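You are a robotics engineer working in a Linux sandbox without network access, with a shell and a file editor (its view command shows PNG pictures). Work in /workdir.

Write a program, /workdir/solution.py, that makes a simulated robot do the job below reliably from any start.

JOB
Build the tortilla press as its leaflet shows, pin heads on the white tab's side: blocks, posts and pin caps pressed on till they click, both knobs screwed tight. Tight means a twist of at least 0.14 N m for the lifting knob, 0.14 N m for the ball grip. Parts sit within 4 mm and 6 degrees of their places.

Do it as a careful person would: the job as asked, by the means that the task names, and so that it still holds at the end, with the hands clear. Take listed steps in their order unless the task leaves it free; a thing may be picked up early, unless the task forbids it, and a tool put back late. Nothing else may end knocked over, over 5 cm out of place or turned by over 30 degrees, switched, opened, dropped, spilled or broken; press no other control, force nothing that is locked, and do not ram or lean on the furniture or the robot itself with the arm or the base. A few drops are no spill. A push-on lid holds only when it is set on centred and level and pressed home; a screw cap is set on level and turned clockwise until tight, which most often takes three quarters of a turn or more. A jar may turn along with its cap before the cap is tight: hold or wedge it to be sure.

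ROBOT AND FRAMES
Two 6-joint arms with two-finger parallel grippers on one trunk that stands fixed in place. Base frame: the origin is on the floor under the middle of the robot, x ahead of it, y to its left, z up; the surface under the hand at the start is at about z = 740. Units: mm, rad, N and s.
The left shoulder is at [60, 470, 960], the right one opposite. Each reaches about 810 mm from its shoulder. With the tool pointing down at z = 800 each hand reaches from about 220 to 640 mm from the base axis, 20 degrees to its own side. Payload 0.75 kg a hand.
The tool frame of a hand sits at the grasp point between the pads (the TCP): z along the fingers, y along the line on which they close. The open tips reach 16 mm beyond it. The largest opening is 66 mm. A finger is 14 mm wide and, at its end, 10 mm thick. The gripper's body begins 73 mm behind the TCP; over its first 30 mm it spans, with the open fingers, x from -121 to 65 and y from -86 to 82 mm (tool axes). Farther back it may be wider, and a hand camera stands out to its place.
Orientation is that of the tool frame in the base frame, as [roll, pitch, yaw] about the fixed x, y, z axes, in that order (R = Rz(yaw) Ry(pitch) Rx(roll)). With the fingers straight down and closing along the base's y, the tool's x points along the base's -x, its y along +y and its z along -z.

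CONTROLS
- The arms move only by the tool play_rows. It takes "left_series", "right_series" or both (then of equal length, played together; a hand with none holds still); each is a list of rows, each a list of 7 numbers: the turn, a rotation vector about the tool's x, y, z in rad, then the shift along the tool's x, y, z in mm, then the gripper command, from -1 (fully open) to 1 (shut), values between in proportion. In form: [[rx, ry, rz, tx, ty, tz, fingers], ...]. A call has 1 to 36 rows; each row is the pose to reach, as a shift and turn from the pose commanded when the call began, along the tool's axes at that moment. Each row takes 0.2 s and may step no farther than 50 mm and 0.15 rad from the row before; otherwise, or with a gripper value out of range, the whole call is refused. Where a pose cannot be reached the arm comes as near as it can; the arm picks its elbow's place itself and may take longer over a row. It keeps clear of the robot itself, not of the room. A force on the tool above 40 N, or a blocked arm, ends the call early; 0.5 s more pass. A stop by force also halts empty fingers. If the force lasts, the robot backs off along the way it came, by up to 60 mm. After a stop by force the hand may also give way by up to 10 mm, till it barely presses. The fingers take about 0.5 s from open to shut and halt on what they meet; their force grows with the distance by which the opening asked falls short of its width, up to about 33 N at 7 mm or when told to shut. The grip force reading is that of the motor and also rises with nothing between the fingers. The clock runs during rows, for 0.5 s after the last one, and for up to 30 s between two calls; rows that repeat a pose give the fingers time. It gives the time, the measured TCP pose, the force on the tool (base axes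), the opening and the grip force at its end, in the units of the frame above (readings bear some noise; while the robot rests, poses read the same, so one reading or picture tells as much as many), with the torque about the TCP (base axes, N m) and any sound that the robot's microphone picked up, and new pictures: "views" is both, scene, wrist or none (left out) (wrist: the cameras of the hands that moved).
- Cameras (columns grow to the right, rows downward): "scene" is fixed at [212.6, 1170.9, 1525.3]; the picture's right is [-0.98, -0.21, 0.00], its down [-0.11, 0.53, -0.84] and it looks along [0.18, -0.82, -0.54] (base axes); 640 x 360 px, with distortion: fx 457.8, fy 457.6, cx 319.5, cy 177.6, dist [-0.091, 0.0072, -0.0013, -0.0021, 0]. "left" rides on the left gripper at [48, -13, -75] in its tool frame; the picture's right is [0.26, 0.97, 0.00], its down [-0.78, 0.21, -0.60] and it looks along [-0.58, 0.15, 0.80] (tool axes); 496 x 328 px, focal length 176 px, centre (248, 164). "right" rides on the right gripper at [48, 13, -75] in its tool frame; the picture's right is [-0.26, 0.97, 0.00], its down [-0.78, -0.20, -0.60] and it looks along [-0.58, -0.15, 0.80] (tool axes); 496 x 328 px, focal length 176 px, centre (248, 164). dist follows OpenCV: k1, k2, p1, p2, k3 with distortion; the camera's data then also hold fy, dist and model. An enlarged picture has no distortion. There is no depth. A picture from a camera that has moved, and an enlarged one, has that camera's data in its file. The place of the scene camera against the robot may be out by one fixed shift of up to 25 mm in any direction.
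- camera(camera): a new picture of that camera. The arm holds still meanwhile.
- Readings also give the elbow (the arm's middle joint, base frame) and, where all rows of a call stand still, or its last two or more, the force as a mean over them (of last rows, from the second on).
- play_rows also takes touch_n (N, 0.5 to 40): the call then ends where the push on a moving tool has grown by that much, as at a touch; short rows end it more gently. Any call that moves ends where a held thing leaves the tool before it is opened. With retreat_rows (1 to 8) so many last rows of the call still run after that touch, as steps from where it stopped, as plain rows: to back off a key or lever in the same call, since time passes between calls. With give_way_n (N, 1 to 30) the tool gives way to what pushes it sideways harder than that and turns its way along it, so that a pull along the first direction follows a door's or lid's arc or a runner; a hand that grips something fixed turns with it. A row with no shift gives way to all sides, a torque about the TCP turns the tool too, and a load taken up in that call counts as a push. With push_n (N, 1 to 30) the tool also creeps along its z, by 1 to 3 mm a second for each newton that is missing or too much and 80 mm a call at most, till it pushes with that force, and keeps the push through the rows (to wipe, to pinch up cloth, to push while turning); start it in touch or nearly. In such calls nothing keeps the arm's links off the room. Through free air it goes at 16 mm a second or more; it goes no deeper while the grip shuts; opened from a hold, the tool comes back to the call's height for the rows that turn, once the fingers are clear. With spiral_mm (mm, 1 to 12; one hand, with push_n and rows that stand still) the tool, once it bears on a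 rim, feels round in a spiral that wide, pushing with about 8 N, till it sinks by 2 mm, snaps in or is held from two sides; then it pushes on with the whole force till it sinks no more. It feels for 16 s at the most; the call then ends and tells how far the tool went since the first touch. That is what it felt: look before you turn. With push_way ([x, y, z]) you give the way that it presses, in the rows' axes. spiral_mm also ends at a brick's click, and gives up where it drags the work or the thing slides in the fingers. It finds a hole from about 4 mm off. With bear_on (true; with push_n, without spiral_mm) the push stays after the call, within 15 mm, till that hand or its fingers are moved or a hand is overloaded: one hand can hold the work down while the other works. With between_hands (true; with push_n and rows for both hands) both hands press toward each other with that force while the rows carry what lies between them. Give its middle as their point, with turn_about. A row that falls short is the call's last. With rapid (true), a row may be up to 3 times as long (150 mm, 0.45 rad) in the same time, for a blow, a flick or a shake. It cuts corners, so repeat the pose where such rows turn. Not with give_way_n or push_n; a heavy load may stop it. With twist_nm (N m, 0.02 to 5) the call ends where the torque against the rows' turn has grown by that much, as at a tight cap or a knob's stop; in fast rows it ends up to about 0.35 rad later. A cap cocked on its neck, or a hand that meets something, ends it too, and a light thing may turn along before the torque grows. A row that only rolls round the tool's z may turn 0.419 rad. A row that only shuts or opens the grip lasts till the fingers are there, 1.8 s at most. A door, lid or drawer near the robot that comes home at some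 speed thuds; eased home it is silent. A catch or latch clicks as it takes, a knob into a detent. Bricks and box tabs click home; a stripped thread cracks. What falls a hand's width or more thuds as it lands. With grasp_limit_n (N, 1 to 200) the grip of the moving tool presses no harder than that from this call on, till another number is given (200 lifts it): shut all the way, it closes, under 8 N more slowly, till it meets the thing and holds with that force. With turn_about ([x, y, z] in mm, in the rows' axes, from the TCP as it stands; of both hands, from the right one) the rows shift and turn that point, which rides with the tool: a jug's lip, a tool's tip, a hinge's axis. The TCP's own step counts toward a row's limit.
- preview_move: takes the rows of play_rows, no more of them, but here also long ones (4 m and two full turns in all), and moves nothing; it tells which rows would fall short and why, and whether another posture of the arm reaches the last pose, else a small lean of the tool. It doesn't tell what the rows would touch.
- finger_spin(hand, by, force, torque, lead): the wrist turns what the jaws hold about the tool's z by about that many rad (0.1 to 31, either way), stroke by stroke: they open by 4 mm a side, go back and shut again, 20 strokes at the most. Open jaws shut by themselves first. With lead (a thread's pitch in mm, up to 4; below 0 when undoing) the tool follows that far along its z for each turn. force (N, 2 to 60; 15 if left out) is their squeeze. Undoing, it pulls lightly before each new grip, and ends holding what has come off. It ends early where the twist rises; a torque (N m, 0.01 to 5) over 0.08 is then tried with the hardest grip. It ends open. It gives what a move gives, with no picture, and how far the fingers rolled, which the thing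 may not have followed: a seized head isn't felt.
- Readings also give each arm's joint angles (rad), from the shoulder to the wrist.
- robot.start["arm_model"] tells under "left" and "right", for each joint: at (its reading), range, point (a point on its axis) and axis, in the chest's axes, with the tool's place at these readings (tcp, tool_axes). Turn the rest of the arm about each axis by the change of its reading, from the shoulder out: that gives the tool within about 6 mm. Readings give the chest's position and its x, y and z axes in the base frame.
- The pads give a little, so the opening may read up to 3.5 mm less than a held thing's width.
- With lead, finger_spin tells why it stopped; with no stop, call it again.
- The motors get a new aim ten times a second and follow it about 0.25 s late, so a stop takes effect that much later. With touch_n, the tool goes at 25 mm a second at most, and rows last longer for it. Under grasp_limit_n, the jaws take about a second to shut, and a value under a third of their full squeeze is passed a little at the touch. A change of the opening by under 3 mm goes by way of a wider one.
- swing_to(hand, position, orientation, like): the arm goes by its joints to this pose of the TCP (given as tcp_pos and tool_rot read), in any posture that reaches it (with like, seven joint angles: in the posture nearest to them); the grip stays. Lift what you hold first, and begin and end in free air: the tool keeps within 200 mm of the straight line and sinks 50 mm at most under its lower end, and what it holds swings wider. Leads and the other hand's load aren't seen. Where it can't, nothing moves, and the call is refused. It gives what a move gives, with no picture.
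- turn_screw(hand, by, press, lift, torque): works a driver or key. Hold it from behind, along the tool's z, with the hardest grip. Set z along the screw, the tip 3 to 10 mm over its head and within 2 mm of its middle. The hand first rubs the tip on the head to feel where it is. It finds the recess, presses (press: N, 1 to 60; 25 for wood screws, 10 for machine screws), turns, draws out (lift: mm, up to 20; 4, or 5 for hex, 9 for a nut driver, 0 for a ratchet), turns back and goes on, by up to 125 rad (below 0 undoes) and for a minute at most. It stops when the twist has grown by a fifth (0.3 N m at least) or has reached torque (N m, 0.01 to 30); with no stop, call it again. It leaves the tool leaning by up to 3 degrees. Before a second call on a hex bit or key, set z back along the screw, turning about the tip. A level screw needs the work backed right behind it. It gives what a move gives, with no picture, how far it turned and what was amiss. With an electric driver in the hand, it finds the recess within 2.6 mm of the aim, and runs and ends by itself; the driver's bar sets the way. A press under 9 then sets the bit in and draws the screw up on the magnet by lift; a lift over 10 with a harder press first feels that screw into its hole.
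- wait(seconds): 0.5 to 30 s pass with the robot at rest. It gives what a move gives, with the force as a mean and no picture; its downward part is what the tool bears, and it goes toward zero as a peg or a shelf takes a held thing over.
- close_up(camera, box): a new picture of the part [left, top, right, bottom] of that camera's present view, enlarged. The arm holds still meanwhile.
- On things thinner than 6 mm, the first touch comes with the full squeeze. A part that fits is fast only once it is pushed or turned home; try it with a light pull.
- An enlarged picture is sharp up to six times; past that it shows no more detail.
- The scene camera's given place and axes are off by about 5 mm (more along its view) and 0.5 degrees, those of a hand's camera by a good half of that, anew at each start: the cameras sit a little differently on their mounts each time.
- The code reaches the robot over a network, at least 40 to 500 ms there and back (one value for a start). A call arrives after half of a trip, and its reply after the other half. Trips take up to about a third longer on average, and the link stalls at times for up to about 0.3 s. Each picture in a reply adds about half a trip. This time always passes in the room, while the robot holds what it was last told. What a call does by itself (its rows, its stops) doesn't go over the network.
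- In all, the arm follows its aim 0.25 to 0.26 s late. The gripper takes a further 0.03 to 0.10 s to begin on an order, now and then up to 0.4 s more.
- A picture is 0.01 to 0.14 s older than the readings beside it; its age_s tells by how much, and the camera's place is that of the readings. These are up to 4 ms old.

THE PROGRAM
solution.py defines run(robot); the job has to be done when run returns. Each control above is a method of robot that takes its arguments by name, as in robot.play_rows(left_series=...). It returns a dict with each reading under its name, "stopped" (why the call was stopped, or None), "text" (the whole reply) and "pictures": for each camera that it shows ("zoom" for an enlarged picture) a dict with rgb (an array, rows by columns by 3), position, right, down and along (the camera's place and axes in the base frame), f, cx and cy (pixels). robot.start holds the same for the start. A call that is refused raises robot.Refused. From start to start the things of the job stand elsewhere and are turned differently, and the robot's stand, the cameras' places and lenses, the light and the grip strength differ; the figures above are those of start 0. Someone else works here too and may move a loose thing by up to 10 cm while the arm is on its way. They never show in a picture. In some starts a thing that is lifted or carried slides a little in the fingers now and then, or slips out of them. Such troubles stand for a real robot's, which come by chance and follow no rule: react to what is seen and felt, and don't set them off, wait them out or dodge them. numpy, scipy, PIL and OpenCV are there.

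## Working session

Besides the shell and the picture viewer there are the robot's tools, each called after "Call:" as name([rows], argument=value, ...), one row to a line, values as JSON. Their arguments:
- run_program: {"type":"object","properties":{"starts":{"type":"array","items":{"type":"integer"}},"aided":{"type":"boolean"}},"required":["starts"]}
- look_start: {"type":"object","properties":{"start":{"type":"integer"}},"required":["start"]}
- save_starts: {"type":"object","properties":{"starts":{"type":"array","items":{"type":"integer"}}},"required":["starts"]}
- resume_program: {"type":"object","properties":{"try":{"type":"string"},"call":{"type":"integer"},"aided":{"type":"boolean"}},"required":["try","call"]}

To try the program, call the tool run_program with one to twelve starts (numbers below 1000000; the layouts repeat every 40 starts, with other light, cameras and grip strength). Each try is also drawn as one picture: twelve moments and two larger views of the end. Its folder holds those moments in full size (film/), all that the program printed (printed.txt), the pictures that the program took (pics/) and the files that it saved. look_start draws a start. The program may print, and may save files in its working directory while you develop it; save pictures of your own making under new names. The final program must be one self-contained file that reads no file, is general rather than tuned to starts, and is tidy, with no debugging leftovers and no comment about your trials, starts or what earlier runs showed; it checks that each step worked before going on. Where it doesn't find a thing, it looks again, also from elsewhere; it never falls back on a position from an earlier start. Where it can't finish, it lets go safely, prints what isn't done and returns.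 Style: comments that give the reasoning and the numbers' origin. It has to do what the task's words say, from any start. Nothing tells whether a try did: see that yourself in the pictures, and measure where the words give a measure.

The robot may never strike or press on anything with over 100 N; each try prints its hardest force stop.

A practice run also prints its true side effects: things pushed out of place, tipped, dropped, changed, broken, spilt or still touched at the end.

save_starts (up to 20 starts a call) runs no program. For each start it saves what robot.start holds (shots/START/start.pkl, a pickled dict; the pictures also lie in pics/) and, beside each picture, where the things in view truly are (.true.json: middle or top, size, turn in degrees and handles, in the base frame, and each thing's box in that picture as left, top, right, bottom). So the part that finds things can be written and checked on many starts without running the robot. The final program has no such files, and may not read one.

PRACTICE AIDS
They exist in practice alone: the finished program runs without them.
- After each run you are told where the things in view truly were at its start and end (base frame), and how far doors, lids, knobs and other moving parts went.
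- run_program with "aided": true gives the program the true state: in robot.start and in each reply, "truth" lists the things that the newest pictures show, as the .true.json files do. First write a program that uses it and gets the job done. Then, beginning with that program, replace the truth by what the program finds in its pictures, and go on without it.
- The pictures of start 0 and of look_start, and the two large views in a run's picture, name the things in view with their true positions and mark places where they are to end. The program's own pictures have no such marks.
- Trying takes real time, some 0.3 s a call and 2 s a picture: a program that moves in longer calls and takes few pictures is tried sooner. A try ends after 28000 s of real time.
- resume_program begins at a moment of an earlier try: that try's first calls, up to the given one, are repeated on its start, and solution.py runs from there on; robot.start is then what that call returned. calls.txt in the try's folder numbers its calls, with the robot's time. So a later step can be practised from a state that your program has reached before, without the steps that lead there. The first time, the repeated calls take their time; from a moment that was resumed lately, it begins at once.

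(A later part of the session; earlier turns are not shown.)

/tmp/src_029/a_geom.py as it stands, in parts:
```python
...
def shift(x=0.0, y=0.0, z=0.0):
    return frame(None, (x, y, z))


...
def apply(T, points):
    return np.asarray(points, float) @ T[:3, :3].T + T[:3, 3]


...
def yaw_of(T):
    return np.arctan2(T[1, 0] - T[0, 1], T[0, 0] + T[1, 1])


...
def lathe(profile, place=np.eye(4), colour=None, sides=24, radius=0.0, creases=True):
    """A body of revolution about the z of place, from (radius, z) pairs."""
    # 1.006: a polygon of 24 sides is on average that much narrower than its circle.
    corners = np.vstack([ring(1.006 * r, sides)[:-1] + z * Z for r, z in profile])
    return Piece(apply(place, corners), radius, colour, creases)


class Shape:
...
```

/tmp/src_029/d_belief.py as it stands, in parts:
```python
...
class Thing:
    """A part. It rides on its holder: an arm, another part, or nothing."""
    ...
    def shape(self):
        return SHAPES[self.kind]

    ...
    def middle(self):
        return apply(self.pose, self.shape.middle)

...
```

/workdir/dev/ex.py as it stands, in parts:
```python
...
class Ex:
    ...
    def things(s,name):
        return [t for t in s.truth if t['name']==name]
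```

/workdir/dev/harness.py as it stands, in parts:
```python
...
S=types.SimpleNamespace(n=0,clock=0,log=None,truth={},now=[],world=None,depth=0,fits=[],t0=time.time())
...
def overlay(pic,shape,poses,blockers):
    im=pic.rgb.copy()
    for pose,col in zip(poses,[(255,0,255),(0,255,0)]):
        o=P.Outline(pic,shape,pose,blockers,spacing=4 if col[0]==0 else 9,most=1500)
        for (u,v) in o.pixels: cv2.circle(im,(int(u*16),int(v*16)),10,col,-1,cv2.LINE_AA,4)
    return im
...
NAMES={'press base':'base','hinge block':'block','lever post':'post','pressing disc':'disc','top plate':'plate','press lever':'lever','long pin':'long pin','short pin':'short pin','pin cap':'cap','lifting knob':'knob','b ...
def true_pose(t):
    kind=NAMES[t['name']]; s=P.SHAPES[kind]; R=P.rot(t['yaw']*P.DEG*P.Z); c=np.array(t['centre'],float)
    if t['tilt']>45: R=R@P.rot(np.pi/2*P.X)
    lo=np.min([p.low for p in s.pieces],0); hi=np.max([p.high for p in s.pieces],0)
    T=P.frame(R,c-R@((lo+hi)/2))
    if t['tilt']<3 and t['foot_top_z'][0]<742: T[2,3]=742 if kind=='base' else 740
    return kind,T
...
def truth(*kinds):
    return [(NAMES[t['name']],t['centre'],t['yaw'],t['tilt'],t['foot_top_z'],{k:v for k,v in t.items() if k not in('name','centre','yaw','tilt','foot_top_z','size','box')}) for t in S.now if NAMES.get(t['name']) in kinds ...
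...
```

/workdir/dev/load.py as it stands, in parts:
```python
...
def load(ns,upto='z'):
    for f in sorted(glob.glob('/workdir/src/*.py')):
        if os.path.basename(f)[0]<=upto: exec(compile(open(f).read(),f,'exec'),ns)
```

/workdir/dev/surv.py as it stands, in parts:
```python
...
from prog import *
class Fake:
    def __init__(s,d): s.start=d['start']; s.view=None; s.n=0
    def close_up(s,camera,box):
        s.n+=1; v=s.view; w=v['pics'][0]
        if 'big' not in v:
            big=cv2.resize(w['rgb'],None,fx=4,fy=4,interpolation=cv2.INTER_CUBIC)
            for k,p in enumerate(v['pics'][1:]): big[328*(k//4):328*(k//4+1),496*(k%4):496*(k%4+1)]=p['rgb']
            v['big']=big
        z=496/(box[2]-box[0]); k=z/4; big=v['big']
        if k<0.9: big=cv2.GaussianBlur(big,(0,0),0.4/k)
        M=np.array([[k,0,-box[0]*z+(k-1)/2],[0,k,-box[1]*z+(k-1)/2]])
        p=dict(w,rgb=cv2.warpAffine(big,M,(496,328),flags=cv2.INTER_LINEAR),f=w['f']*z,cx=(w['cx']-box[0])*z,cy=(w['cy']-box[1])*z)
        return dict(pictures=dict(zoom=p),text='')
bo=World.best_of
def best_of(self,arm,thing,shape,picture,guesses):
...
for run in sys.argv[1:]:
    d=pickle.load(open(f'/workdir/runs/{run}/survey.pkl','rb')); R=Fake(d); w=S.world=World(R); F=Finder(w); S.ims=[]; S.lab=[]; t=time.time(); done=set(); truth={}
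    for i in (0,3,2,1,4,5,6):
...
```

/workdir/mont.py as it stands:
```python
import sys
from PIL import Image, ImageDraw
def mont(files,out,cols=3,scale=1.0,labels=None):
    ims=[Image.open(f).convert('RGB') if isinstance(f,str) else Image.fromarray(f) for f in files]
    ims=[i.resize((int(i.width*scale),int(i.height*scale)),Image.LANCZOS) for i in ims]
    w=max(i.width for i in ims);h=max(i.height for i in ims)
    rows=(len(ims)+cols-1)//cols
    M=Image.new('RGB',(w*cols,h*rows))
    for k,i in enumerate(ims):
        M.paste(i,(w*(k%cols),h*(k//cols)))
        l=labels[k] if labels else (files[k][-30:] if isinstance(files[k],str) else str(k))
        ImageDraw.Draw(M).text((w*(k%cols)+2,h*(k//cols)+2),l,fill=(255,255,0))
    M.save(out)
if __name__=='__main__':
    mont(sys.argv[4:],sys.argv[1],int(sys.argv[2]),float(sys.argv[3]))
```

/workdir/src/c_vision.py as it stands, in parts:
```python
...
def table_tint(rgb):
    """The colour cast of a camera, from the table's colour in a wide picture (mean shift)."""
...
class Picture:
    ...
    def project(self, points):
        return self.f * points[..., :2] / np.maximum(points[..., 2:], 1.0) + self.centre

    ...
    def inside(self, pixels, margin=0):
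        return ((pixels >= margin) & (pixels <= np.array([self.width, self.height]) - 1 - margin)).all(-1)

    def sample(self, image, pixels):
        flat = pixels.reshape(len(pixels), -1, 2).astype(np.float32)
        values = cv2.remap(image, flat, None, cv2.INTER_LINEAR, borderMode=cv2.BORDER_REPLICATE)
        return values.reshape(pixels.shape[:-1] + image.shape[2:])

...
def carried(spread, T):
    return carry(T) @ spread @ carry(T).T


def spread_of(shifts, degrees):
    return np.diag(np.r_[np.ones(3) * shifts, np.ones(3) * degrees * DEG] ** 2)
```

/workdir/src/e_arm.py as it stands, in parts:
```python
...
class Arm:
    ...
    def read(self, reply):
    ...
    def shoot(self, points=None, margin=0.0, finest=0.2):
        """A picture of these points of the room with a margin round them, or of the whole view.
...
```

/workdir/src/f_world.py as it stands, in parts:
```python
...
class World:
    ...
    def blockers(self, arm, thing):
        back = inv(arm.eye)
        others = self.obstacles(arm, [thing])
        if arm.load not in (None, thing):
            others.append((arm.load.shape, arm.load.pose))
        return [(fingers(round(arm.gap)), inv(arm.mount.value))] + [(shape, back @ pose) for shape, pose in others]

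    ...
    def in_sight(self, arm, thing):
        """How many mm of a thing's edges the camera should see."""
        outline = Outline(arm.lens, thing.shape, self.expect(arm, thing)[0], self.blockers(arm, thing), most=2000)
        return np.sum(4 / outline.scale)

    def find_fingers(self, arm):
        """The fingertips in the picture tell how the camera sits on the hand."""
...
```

View /tmp/m.png

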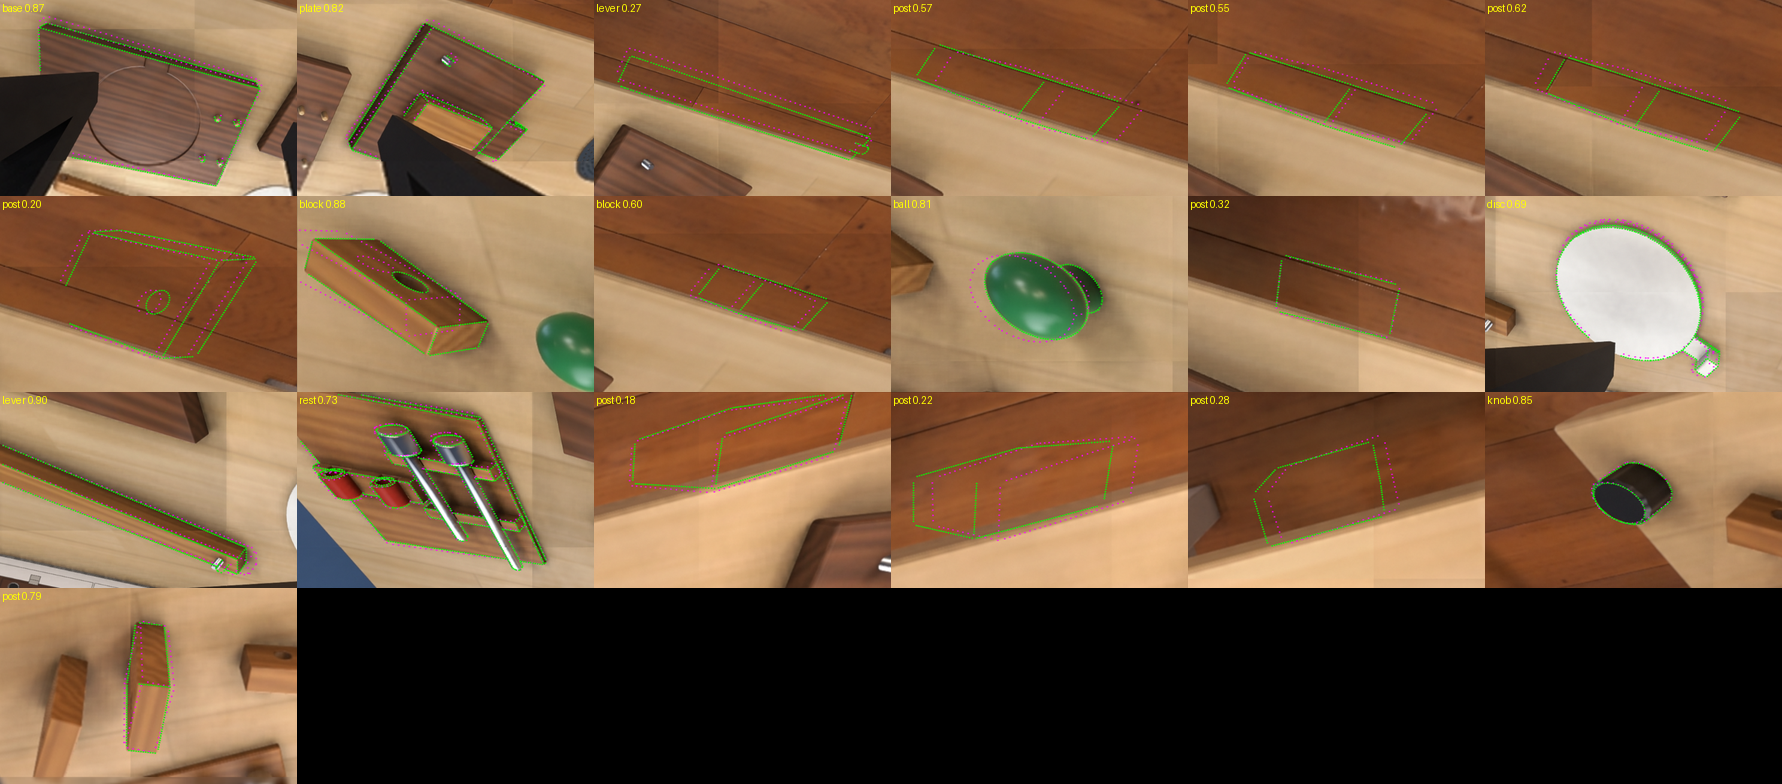

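```bash
cd /workdir/dev; cat > an40.py <<'E'
"""ground maps of the recorded surveys, with the belief settled on the true poses"""
from harness import *
from prog import *
src=open('surv.py').read(); exec(src[src.index('class Fake'):src.index('bo=World')])
sys.path.insert(0,'/workdir'); from mont import mont
ims=[]; lab=[]
for run in sys.argv[1:]:
    d=pickle.load(open(f'/workdir/runs/{run}/survey.pkl','rb')); R=Fake(d); w=S.world=World(R); truth={}
    for v in d['views']:
        for x in v['truth']: truth[x['name'],tuple(x['centre'])]=x
    for x in truth.values():
        if x['name'] in NAMES and x['centre'][1]<500:
            k,T=true_pose(x)
            if k in('base','plate','disc','rest','block','post','lever'): w.things.append(Thing(w.belief,k,T,spread_of(.5,.3)))
    cells=np.stack(np.mgrid[180:760,-380:620],-1); im=np.zeros(cells.shape[:2]+(3,),np.uint8); best=np.full(cells.shape[:2],1e9); done=set()
    for v in d['views']:
        R.view=v; arm=w.arms[v['side']=='right']
        for a in w.arms: a.read(v['reply'])
        if arm not in done: arm.tint=table_tint(arm.shoot().rgb); w.find_fingers(arm); done.add(arm)
        for t in sorted(w.things,key=lambda t:-t.shape.reach):
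            if w.in_sight(arm,t)>150 and np.linalg.norm(t.middle[:2]-v['target'])<250: w.see(arm,t)
        p=arm.shoot(); seen=apply(inv(arm.eye),np.dstack([cells,np.full(cells.shape[:2],TABLE)])); px=p.project(seen)
        dist=np.linalg.norm(cells-np.array(v['target']),axis=-1); ok=p.inside(px)&(px[...,1]<170)&(dist<best); best[ok]=dist[ok]; im[ok]=p.sample(p.rgb,px)[ok]
    for x in range(200,760,50): im[x-180,::4]=(0,255,255) if x%100==0 else (0,0,255)
    for y in range(-350,620,50): im[::4,y+380]=(0,255,255) if y%100==0 else (0,0,255)
    b=w.all('base')[0].pose; ims.append(im); lab.append(f'{run} base {b[:2,3].round()} {yaw_of(b)/DEG:.0f}')
mont(ims,'/tmp/m.png',2,0.9,lab)
E
python3 an40.py 029_start1 029_start2 029_start4 029_start5 029_start9 029_start10; python3 - <<'E'
import json,glob
for n in range(20):
    d={}
    for c in('scene','left','right'):
        for t in json.load(open(f'/workdir/shots/{n}/pics/000_{c}.true.json'))['things']: d[t['name'],tuple(t['centre'])]=t
    P=[t for t in d.values() if t['centre'][1]<480 and 'leaflet' not in t['name']]
    small=[t for t in P if t['name'] in('hinge block','lever post','lifting knob','ball grip')]
    b=[t for t in P if t['name']=='press base'][0]; L=[t for t in d.values() if 'leaflet' in t['name']]
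    print(n,'base',b['centre'][:2],'minx',min(t['centre'][0] for t in small),'miny',min(t['centre'][1] for t in small),[ (t['centre'],t['yaw']) for t in L], sorted({t['name'] for t in d.values()}-{t['name'] for t in P}) if n==0 else '')
E
```

```text
0 base [390.0, 134.0] minx 306.0 miny -183.0 [] []
1 base [401.0, 105.0] minx 320.0 miny -211.0 [([776.0, 173.0, 873.0], -87.0)] 
2 base [405.0, 98.0] minx 283.0 miny -188.0 [] 
3 base [406.0, 100.0] minx 295.0 miny -209.0 [] 
4 base [428.0, 129.0] minx 292.0 miny -198.0 [] 
5 base [395.0, 115.0] minx 283.0 miny -186.0 [] 
6 base [378.0, 107.0] minx 320.0 miny -209.0 [([751.0, 120.0, 873.0], -88.0)] 
7 base [418.0, 113.0] minx 289.0 miny -212.0 [] 
8 base [357.0, 122.0] minx 319.0 miny -186.0 [([781.0, 82.0, 873.0], -90.0)] 
9 base [427.0, 119.0] minx 317.0 miny -217.0 [] 
10 base [451.0, 108.0] minx 336.0 miny -226.0 [] 
11 base [354.0, 96.0] minx 383.0 miny -206.0 [] 
12 base [352.0, 48.0] minx 273.0 miny -236.0 [([719.0, 113.0, 873.0], -88.0)] 
13 base [379.0, 157.0] minx 312.0 miny -166.0 [] 
14 base [353.0, 224.0] minx 290.0 miny -104.0 [([754.0, 178.0, 873.0], -89.0)] 
15 base [352.0, 147.0] minx 272.0 miny -87.0 [([722.0, 187.0, 873.0], -89.0)] 
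16 base [395.0, 215.0] minx 286.0 miny -100.0 [([767.0, 180.0, 873.0], -89.0)] 
17 base [372.0, 122.0] minx 321.0 miny -216.0 [([765.0, 26.0, 873.0], -90.0)] 
18 base [421.0, 276.0] minx 347.0 miny -74.0 [] 
19 base [435.0, 104.0] minx 298.0 miny -216.0 [] 
```

View /tmp/m.png

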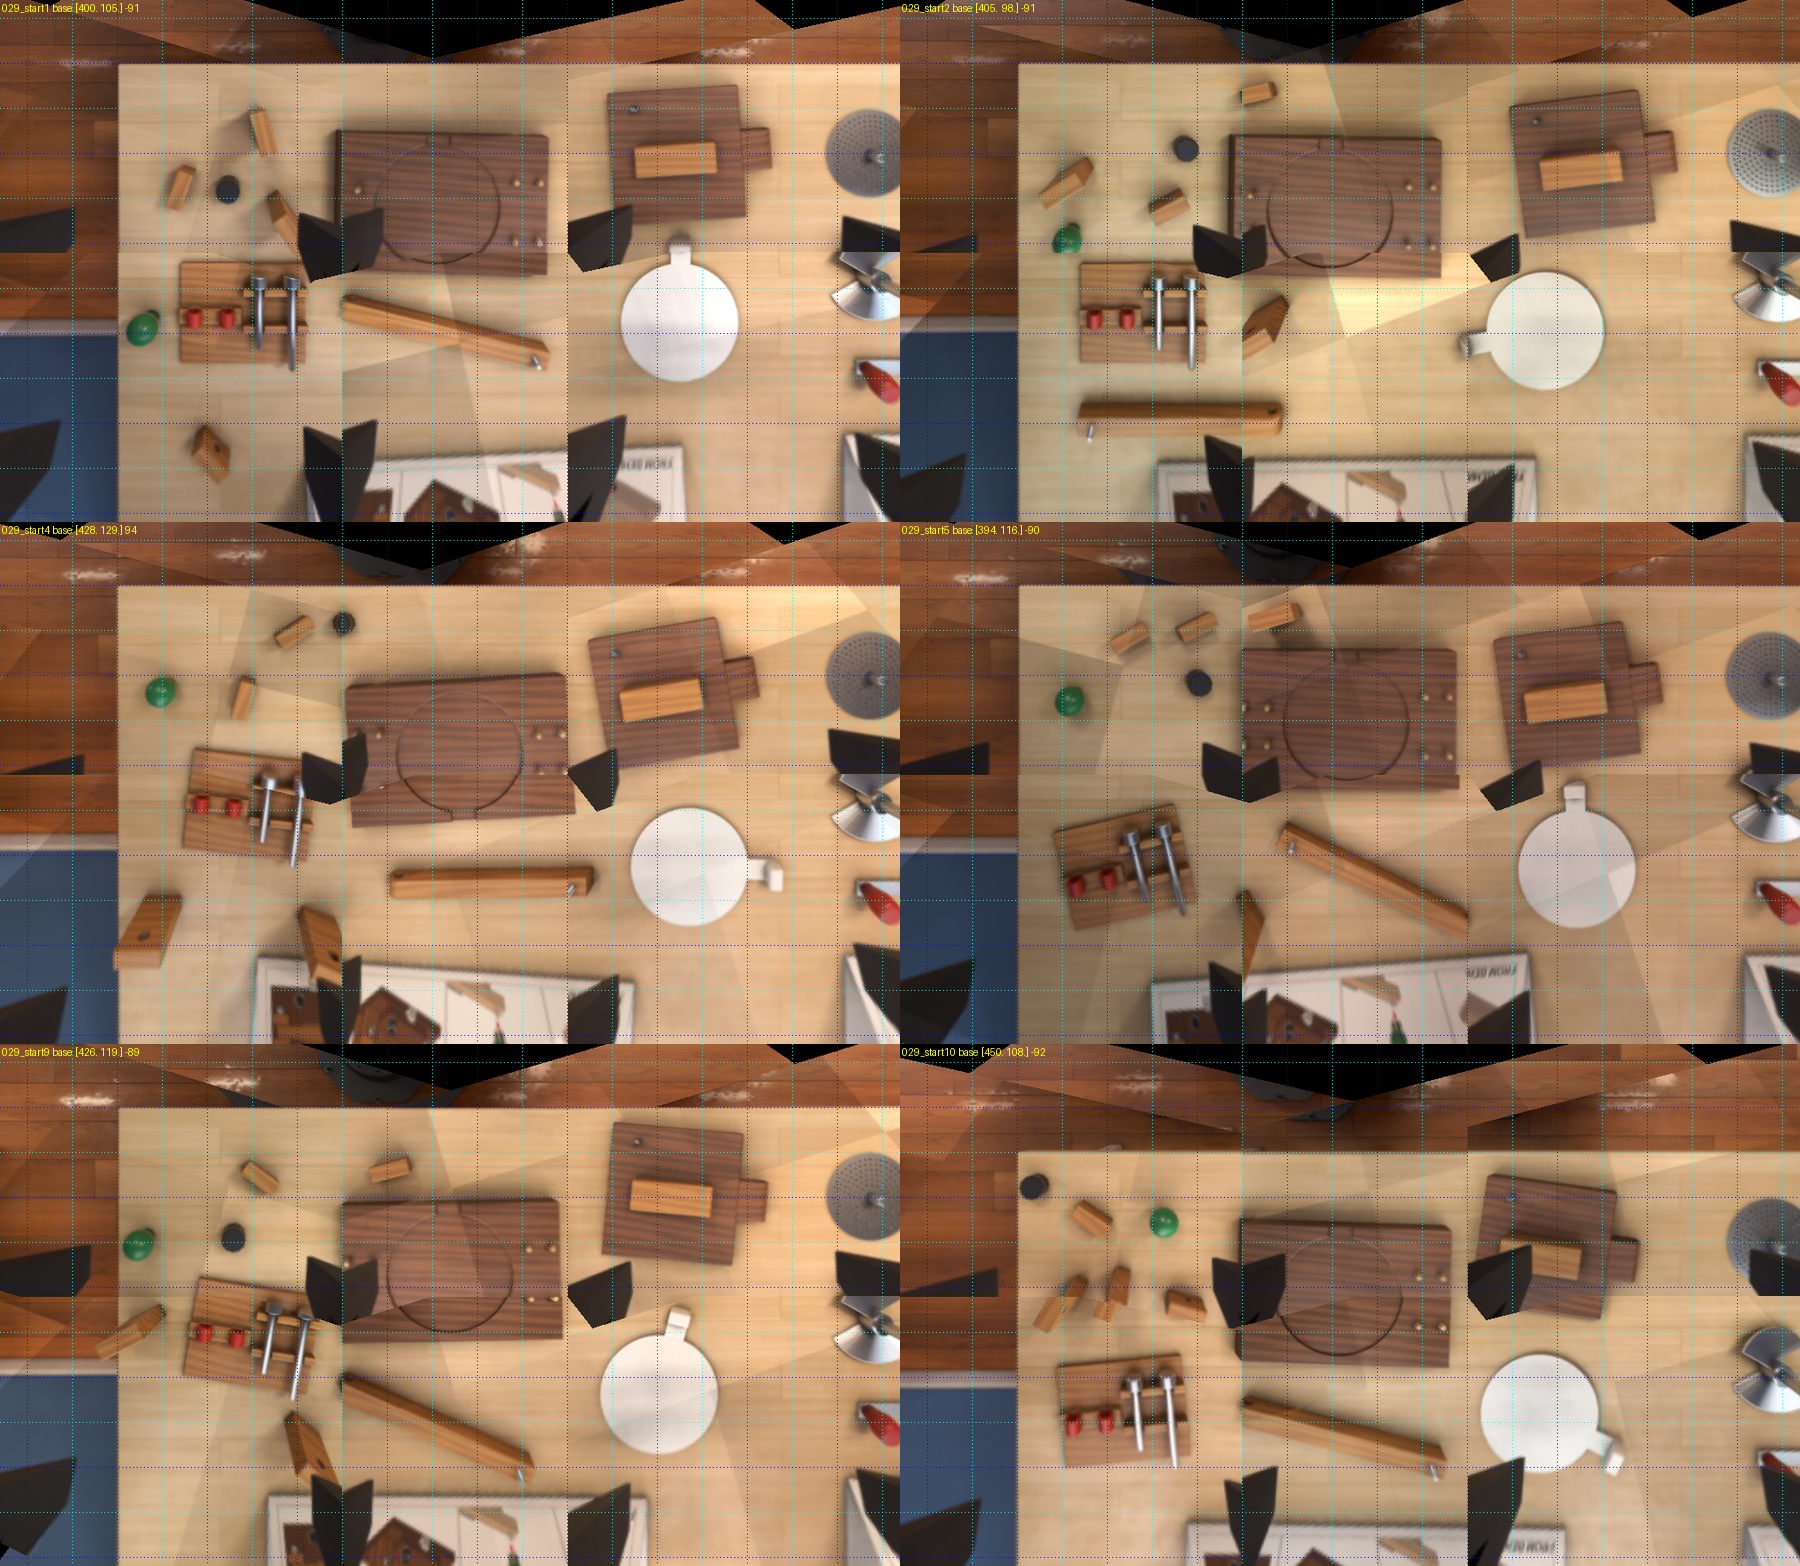

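```bash
cd /workdir/dev; python3 - <<'E'
import json,glob,pickle
for n in [0,1]+list(range(8,20)):
    d={}
    for c in('scene','left','right'):
        for t in json.load(open(f'/workdir/shots/{n}/pics/000_{c}.true.json'))['things']: d[t['name'],tuple(t['centre'])]=t
    s=pickle.load(open(f'/workdir/shots/{n}/start.pkl','rb'))
    print(n,s['chest position'],' '.join(f"{t['name']}{tuple(int(v) for v in t['centre'][:2])}/{int(t['yaw'])}" for t in d.values() if t['name'] not in('hinge block','lever post','lifting knob','ball grip','long pin','short pin','pin cap')))
E
cd /workdir; python3 mont.py /tmp/m.png 4 0.9 $(for n in 11 12 13 14 15 16 17 18; do echo shots/$n/pics/000_left.png shots/$n/pics/000_right.png; done)
```

```text
0 [-0.1, 0.0, 960.0] press base(390, 134)/-94 pressing disc(525, 363)/-85 top plate(347, 360)/88 press lever(555, 131)/-101 pin rest(529, -99)/-90
1 [-0.0, -0.1, 959.9] press base(401, 105)/-91 pressing disc(520, 375)/-91 top plate(347, 388)/-86 press lever(541, 111)/-104 pin rest(525, -110)/-90 tortilla press leaflet(776, 173)/-87
8 [0.1, 0.1, 960.1] press base(357, 122)/90 pressing disc(536, 365)/7 top plate(355, 385)/-84 press lever(571, 105)/-96 pin rest(551, -99)/-84 tortilla press leaflet(781, 82)/-90
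9 [0.0, -0.1, 960.0] press base(427, 119)/-89 pressing disc(551, 355)/-105 top plate(344, 384)/-95 press lever(596, 101)/-114 pin rest(502, -100)/-99
10 [-0.1, 0.1, 960.0] press base(451, 108)/-92 pressing disc(594, 344)/154 top plate(405, 352)/-98 press lever(606, 109)/-105 pin rest(584, -131)/-85
11 [-0.1, 0.2, 959.9] press base(354, 96)/-94 pressing disc(586, 365)/-91 top plate(360, 346)/-76 press lever(493, 113)/-95 pin rest(582, -95)/-86
12 [-0.0, 0.2, 960.1] press base(352, 48)/-92 pressing disc(499, 290)/-90 top plate(328, 335)/-88 press lever(494, 92)/-74 pin rest(440, -165)/-83 tortilla press leaflet(719, 113)/-88
13 [-0.0, 0.1, 959.9] press base(379, 157)/-101 pressing disc(587, 465)/99 top plate(365, 422)/-86 press lever(616, 63)/-94 pin rest(525, -60)/-90
14 [-0.0, 0.0, 960.0] press base(353, 224)/-85 pressing disc(549, 440)/-90 top plate(374, 466)/-95 press lever(560, 212)/-93 pin rest(495, 7)/-88 tortilla press leaflet(754, 178)/-89
15 [-0.1, -0.0, 960.2] press base(352, 147)/-85 pressing disc(505, 401)/-81 top plate(314, 388)/-81 press lever(476, 150)/-91 pin rest(475, -60)/-90 tortilla press leaflet(722, 187)/-89
16 [-0.1, 0.2, 960.1] press base(395, 215)/-90 pressing disc(555, 430)/-83 top plate(369, 482)/-96 press lever(567, 206)/-69 pin rest(545, -18)/-72 tortilla press leaflet(767, 180)/-89
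17 [-0.0, -0.0, 959.9] press base(372, 122)/-91 pressing disc(590, 350)/-10 top plate(359, 391)/-80 press lever(577, 121)/-86 pin rest(527, -104)/-105 tortilla press leaflet(765, 26)/-90
18 [-0.1, 0.1, 960.0] press base(421, 276)/-90 pressing disc(655, 534)/179 top plate(426, 520)/74 press lever(582, 285)/-81 pin rest(575, 40)/-90
19 [0.0, 0.0, 960.1] press base(435, 104)/-95 pressing disc(568, 406)/2 top plate(383, 374)/-93 press lever(582, 130)/-90 pin rest(525, -110)/-90
```

View /tmp/m.png

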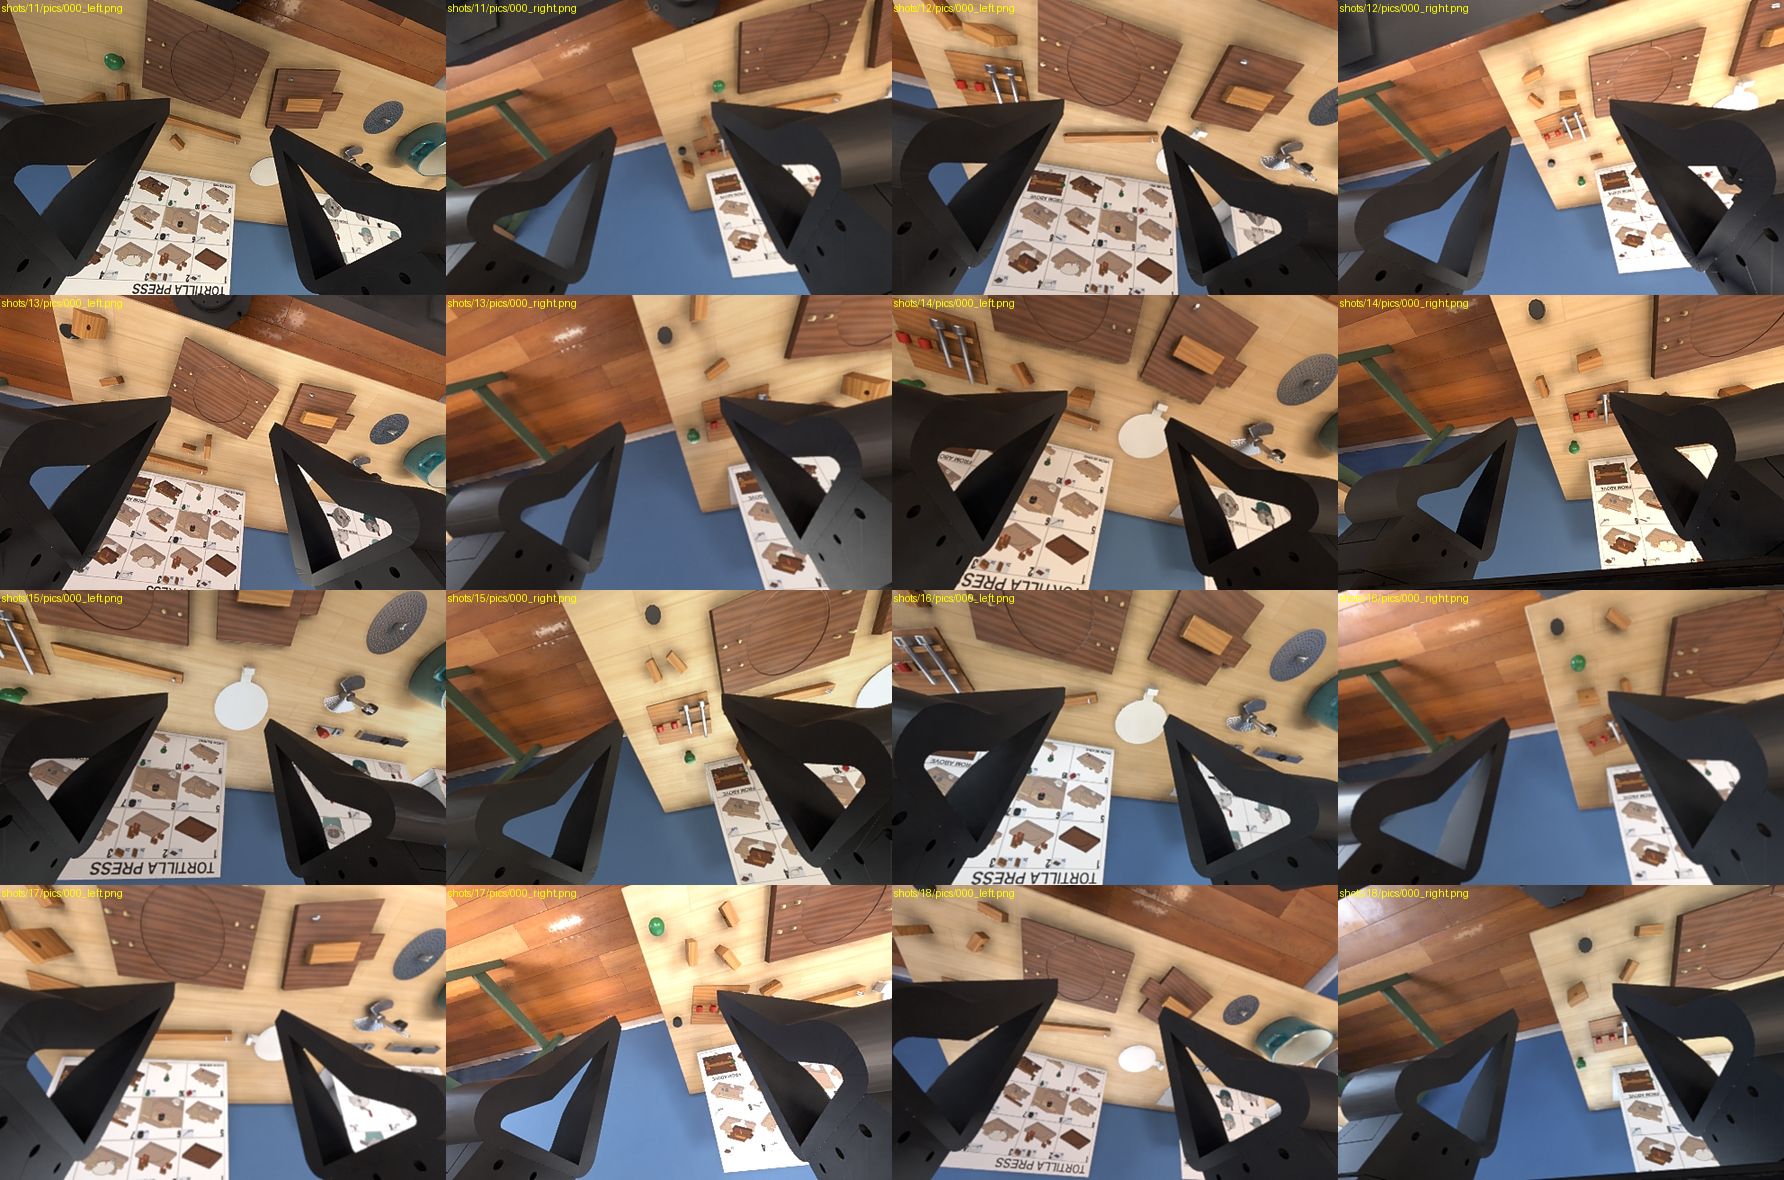

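```bash
cd /workdir; python3 mont.py /tmp/m.png 2 1.4 shots/3/pics/000_scene.png shots/12/pics/000_scene.png shots/18/pics/000_scene.png shots/15/pics/000_left.png; python3 - <<'E'
import json
for n in range(20):
    for c in('scene','left','right'):
        for t in json.load(open(f'/workdir/shots/{n}/pics/000_{c}.true.json'))['things']:
            if t['centre'][1]>540: print(n,c,t['name'],t['centre'],t['size'])
print({t['foot_top_z'][0] for n in range(20) for t in json.load(open(f'/workdir/shots/{n}/pics/000_left.true.json'))['things'] if t['name']=='top plate'})
E
```

```text
{740.0}
```

View /tmp/m.png

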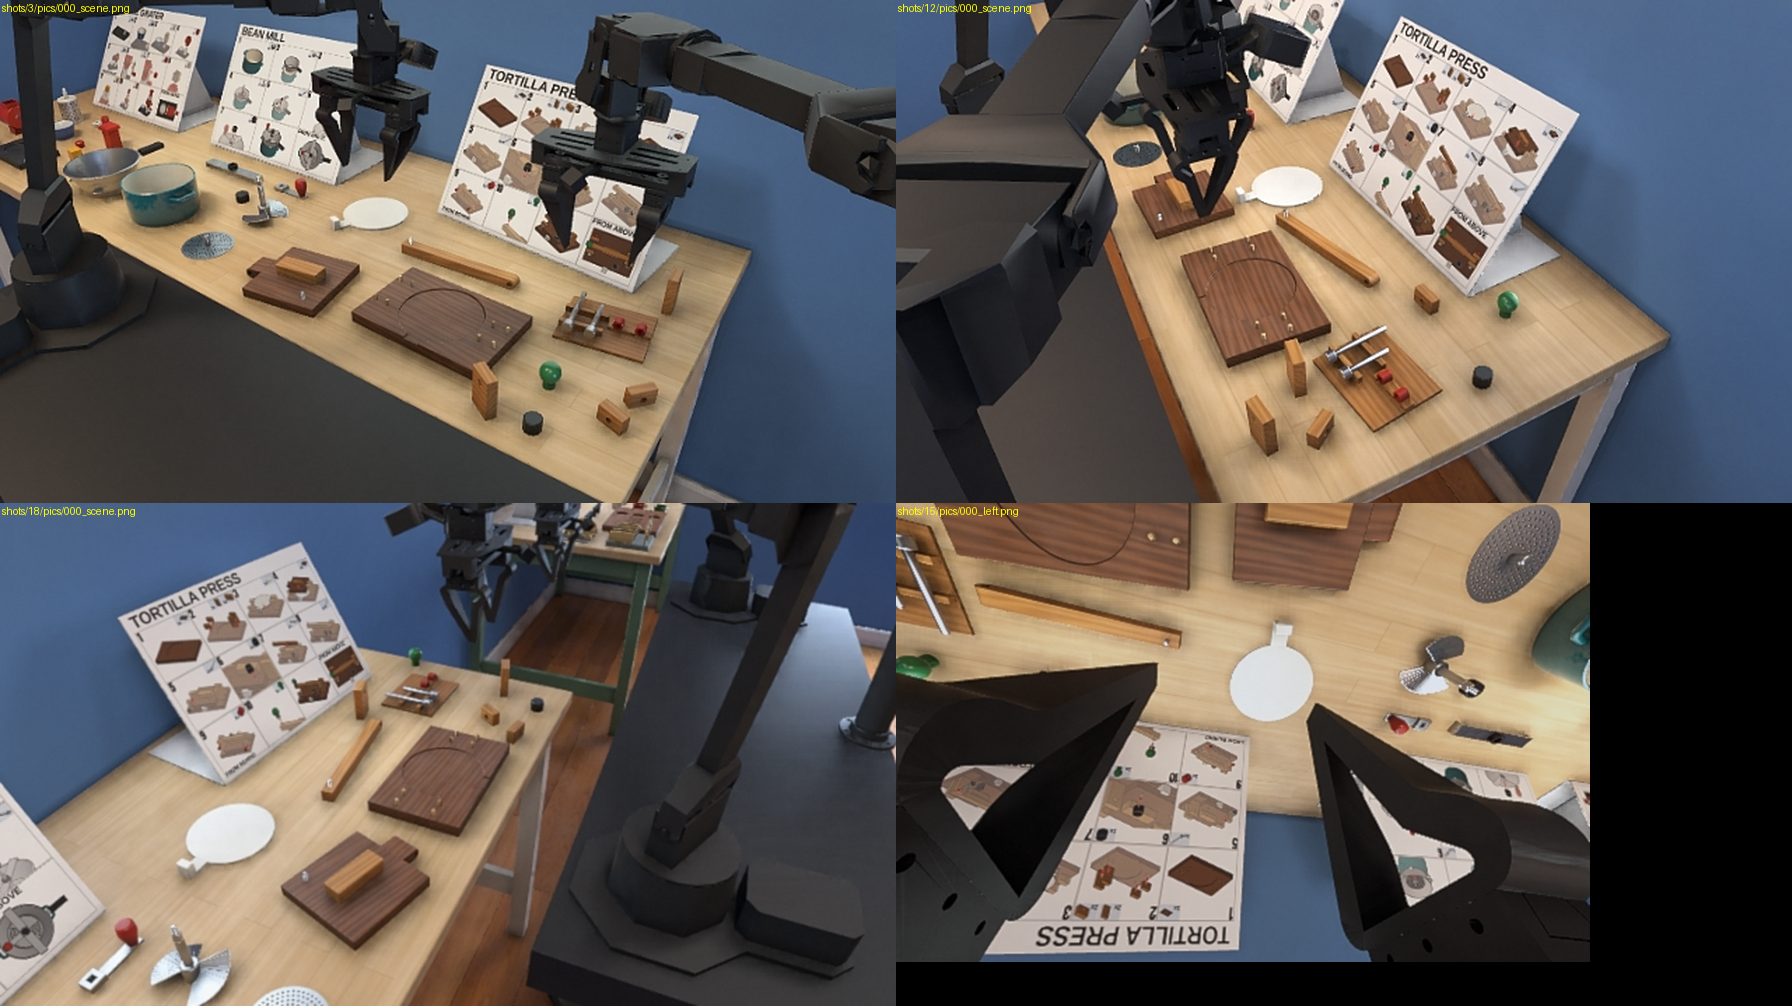

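```bash
cd /workdir/dev; cat > an41.py <<'E'
"""lever ends, enlarged"""
from harness import *
from prog import *
src=open('surv.py').read(); exec(src[src.index('class Fake'):src.index('bo=World')])
sys.path.insert(0,'/workdir'); from mont import mont
ims=[]; lab=[]
for run in sys.argv[1:]:
    d=pickle.load(open(f'/workdir/runs/{run}/survey.pkl','rb')); R=Fake(d); w=S.world=World(R); truth={}
    for v in d['views']:
        for x in v['truth']: truth[x['name'],tuple(x['centre'])]=x
    for x in truth.values():
        if x['name'] in NAMES and x['centre'][1]<500:
            k,T=true_pose(x)
            if k=='lever': print(x)
            if k in('base','lever'): w.things.append(Thing(w.belief,k,T,spread_of(1,.3)))
    L=w.all('lever')[0]
    for v in d['views']:
        R.view=v; arm=w.arms[v['side']=='right']
        if v['target']!=(570,110): continue
        for a in w.arms: a.read(v['reply'])
        arm.tint=table_tint(arm.shoot().rgb); w.find_fingers(arm); print(w.see(arm,L),w.see(arm,L))
        for x in(-100,100):
            p=arm.shoot(apply(L.pose,[(x,0,15)]),25,finest=.01); T=inv(arm.eye)@L.pose
            ims+=[p.rgb,overlay(p,L.shape,[T,T],[])]; lab+=[run,'']
mont(ims,'/tmp/m.png',4,0.9,lab)
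E
python3 an41.py 029_start1 029_start5 029_start9 029_start3
```

```text
{'name': 'press lever', 'centre': [541.0, 111.0, 756.0], 'size': [225.0, 20.0, 32.0], 'yaw': -104.0, 'tilt': 0, 'foot_top_z': [740.0, 772.0]}
True True
{'name': 'press lever', 'centre': [570.0, 146.0, 756.0], 'size': [225.0, 20.0, 32.0], 'yaw': 63.0, 'tilt': 0, 'foot_top_z': [740.0, 772.0]}
True True
{'name': 'press lever', 'centre': [596.0, 101.0, 756.0], 'size': [225.0, 20.0, 32.0], 'yaw': -114.0, 'tilt': 0, 'foot_top_z': [740.0, 772.0]}
True True
{'name': 'press lever', 'centre': [547.0, 164.0, 756.0], 'size': [225.0, 20.0, 32.0], 'yaw': -87.0, 'tilt': 0, 'foot_top_z': [740.0, 772.0]}
True True
```

View /tmp/m.png

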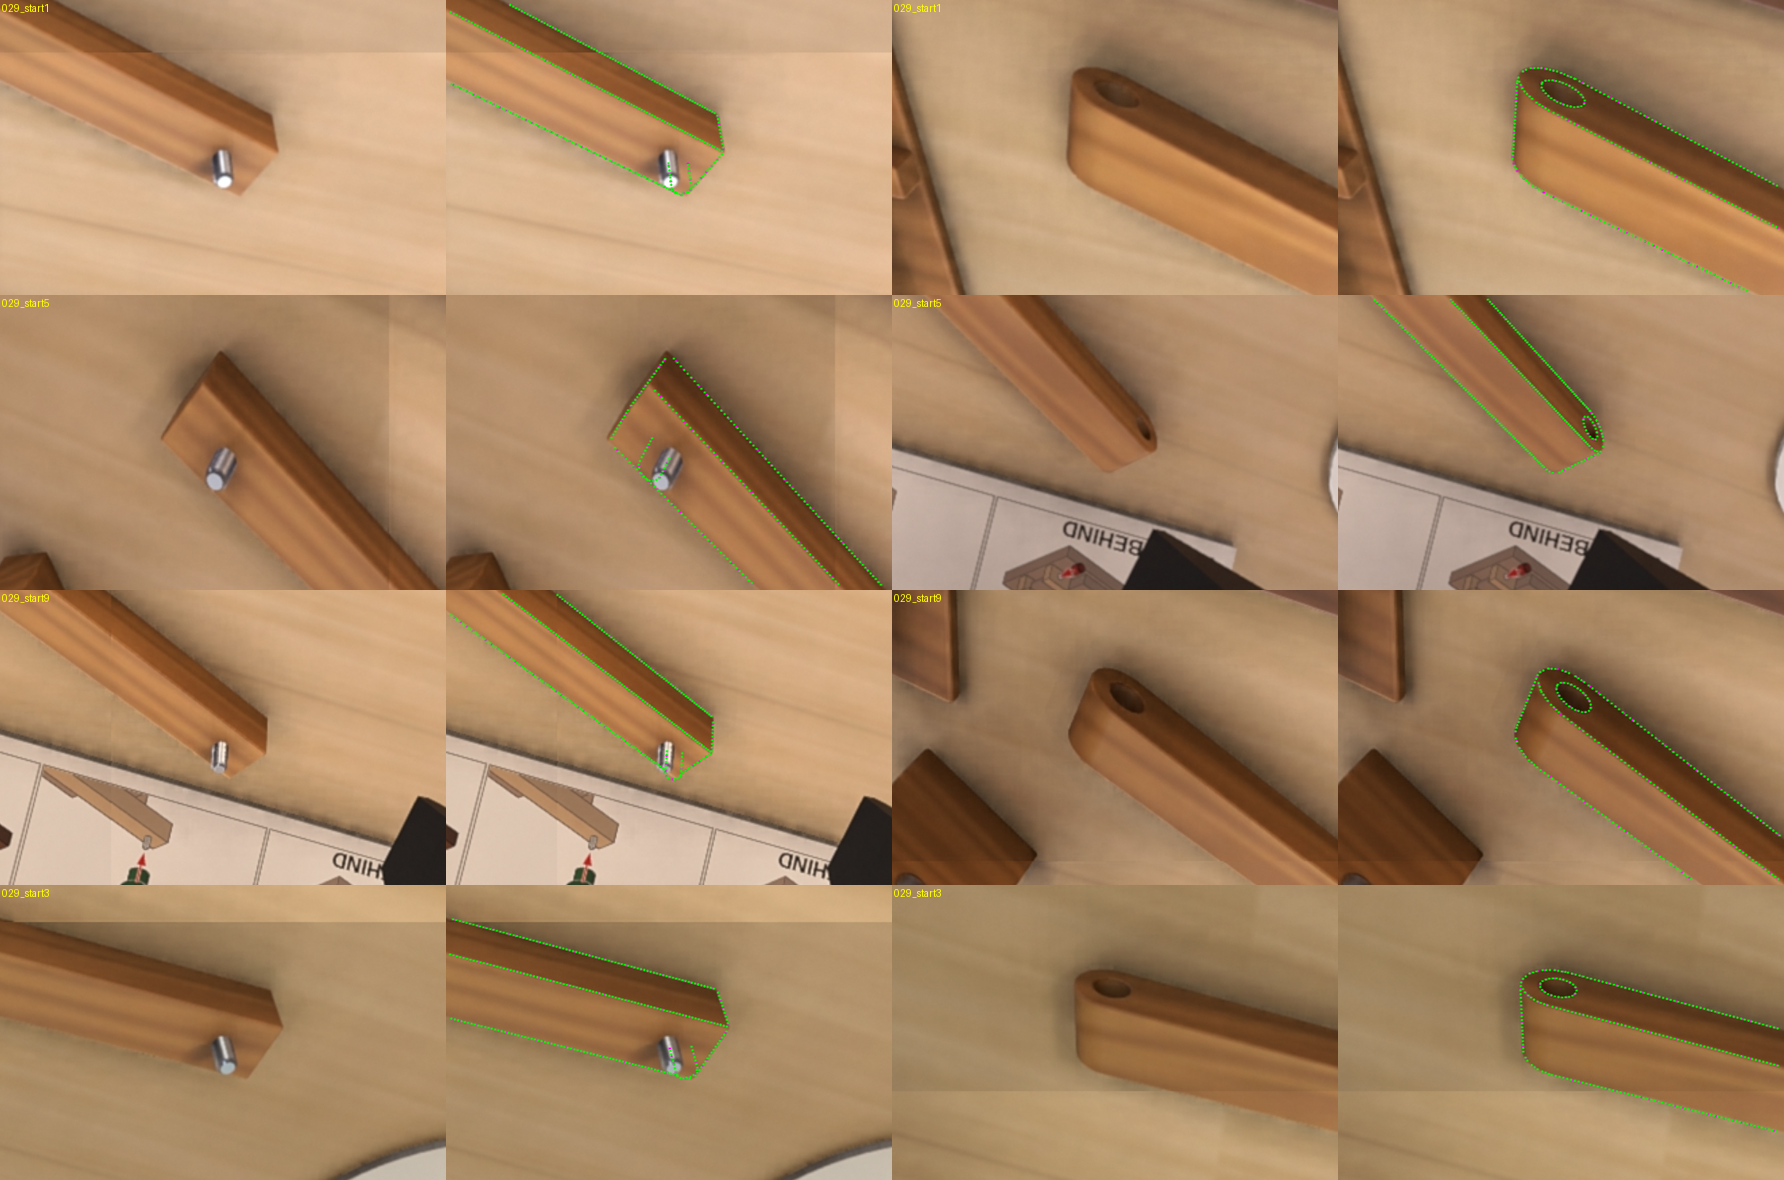

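```bash
cd /workdir/dev; cat > an42.py <<'E'
"""lever stud position"""
from harness import *
from prog import *
src=open('surv.py').read(); exec(src[src.index('class Fake'):src.index('bo=World')])
for run in sys.argv[1:]:
    d=pickle.load(open(f'/workdir/runs/{run}/survey.pkl','rb')); R=Fake(d); w=S.world=World(R); truth={}
    for v in d['views']:
        for x in v['truth']: truth[x['name'],tuple(x['centre'])]=x
    for x in truth.values():
        if x['name'] in NAMES and x['centre'][1]<500:
            k,T=true_pose(x)
            if k in('lever',): w.things.append(Thing(w.belief,k,T,spread_of(1,.3)))
    L=w.all('lever')[0]
    for v in d['views']:
        R.view=v; arm=w.arms[v['side']=='right']
        if v['target'][0]!=570: continue
        for a in w.arms: a.read(v['reply'])
        arm.tint=table_tint(arm.shoot().rgb); w.find_fingers(arm)
        if not(w.see(arm,L) and w.see(arm,L)): continue
        p=arm.shoot(apply(L.pose,[(-100,0,15)]),25,finest=.01); T=inv(arm.eye)@L.pose; bl=w.blockers(arm,L)
        f=Fit([p],Shape(L.shape.pieces[:1]),T,carried(spread_of([1,1,.3],.1),shift(100,0,0)),bl); T=f.pose
        g=Fit([p],Shape([lathe([(3,0),(3,10.8),(2.2,11.8)],colour='steel',sides=12,creases=False)]),T@shift(-98.5,0,20),spread_of([2,2,.1],.05),bl)
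        print(run,v['side'],v['target'],round(f.support,2),round(g.support,2),g.count,(inv(T)@g.pose)[:3,3],np.sqrt(np.diag(g.spread))[:2])
E
python3 an42.py 029_start{1,2,3,4,5,7,9,10}
```

```text
029_start1 left (570, 110) 0.74 0.78 28 [-97.74   0.31  20.  ] [0.18 0.19]
029_start1 left (570, 390) 0.81 0.88 36 [-97.42   0.32  20.  ] [0.13 0.19]
029_start1 right (570, -110) 0.87 0.0 0 [-98.5   0.   20. ] [2. 2.]
029_start2 left (570, 110) 0.64 0.9 33 [-97.59   0.17  19.99] [0.22 0.22]
029_start2 left (570, 390) 0.86 0.0 0 [-98.5   0.   20. ] [2. 2.]
029_start2 right (570, -110) 0.85 0.82 25 [-97.59  -0.07  20.  ] [0.14 0.29]
029_start3 left (570, 110) 0.77 0.82 29 [-97.73   0.22  20.  ] [0.17 0.18]
029_start3 left (570, 390) 0.76 0.88 37 [-97.34   0.18  20.  ] [0.15 0.15]
029_start3 right (570, -110) 0.83 0.0 0 [-98.5   0.   20. ] [2. 2.]
029_start4 left (570, 110) 0.82 0.84 27 [-97.79   0.25  20.  ] [0.18 0.2 ]
029_start4 left (570, 390) 0.78 0.84 33 [-97.47   0.07  20.  ] [0.15 0.19]
029_start4 right (570, -110) 0.82 0.0 0 [-98.5   0.   20. ] [2. 2.]
029_start5 left (570, 110) 0.8 0.85 33 [-97.17  -0.07  20.  ] [0.11 0.17]
029_start5 left (570, 390) 0.83 0.0 0 [-98.5   0.   20. ] [2. 2.]
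029_start5 right (570, -110) 0.89 0.79 43 [-97.85  -0.31  20.  ] [0.18 0.08]
029_start7 left (570, 110) 0.76 0.87 30 [-97.74  -0.    20.  ] [0.18 0.18]
029_start7 left (570, 390) 0.78 0.9 33 [-97.42   0.1   20.  ] [0.14 0.18]
029_start7 right (570, -110) 0.89 0.0 0 [-98.5   0.   20. ] [2. 2.]
029_start9 left (570, 110) 0.77 0.84 23 [-97.7    0.25  20.  ] [0.22 0.24]
029_start9 left (570, 390) 0.8 0.86 31 [-97.47   0.23  20.  ] [0.11 0.26]
029_start9 right (570, -110) 0.84 0.86 38 [-97.93  -0.15  19.99] [0.27 0.11]
029_start10 left (570, 110) 0.82 0.83 25 [-97.54  -0.04  20.  ] [0.2  0.25]
029_start10 left (570, 390) 0.84 0.91 31 [-97.44  -0.01  20.  ] [0.14 0.25]
029_start10 right (570, -110) 0.73 0.81 36 [-97.83   0.11  19.99] [0.27 0.13]
```

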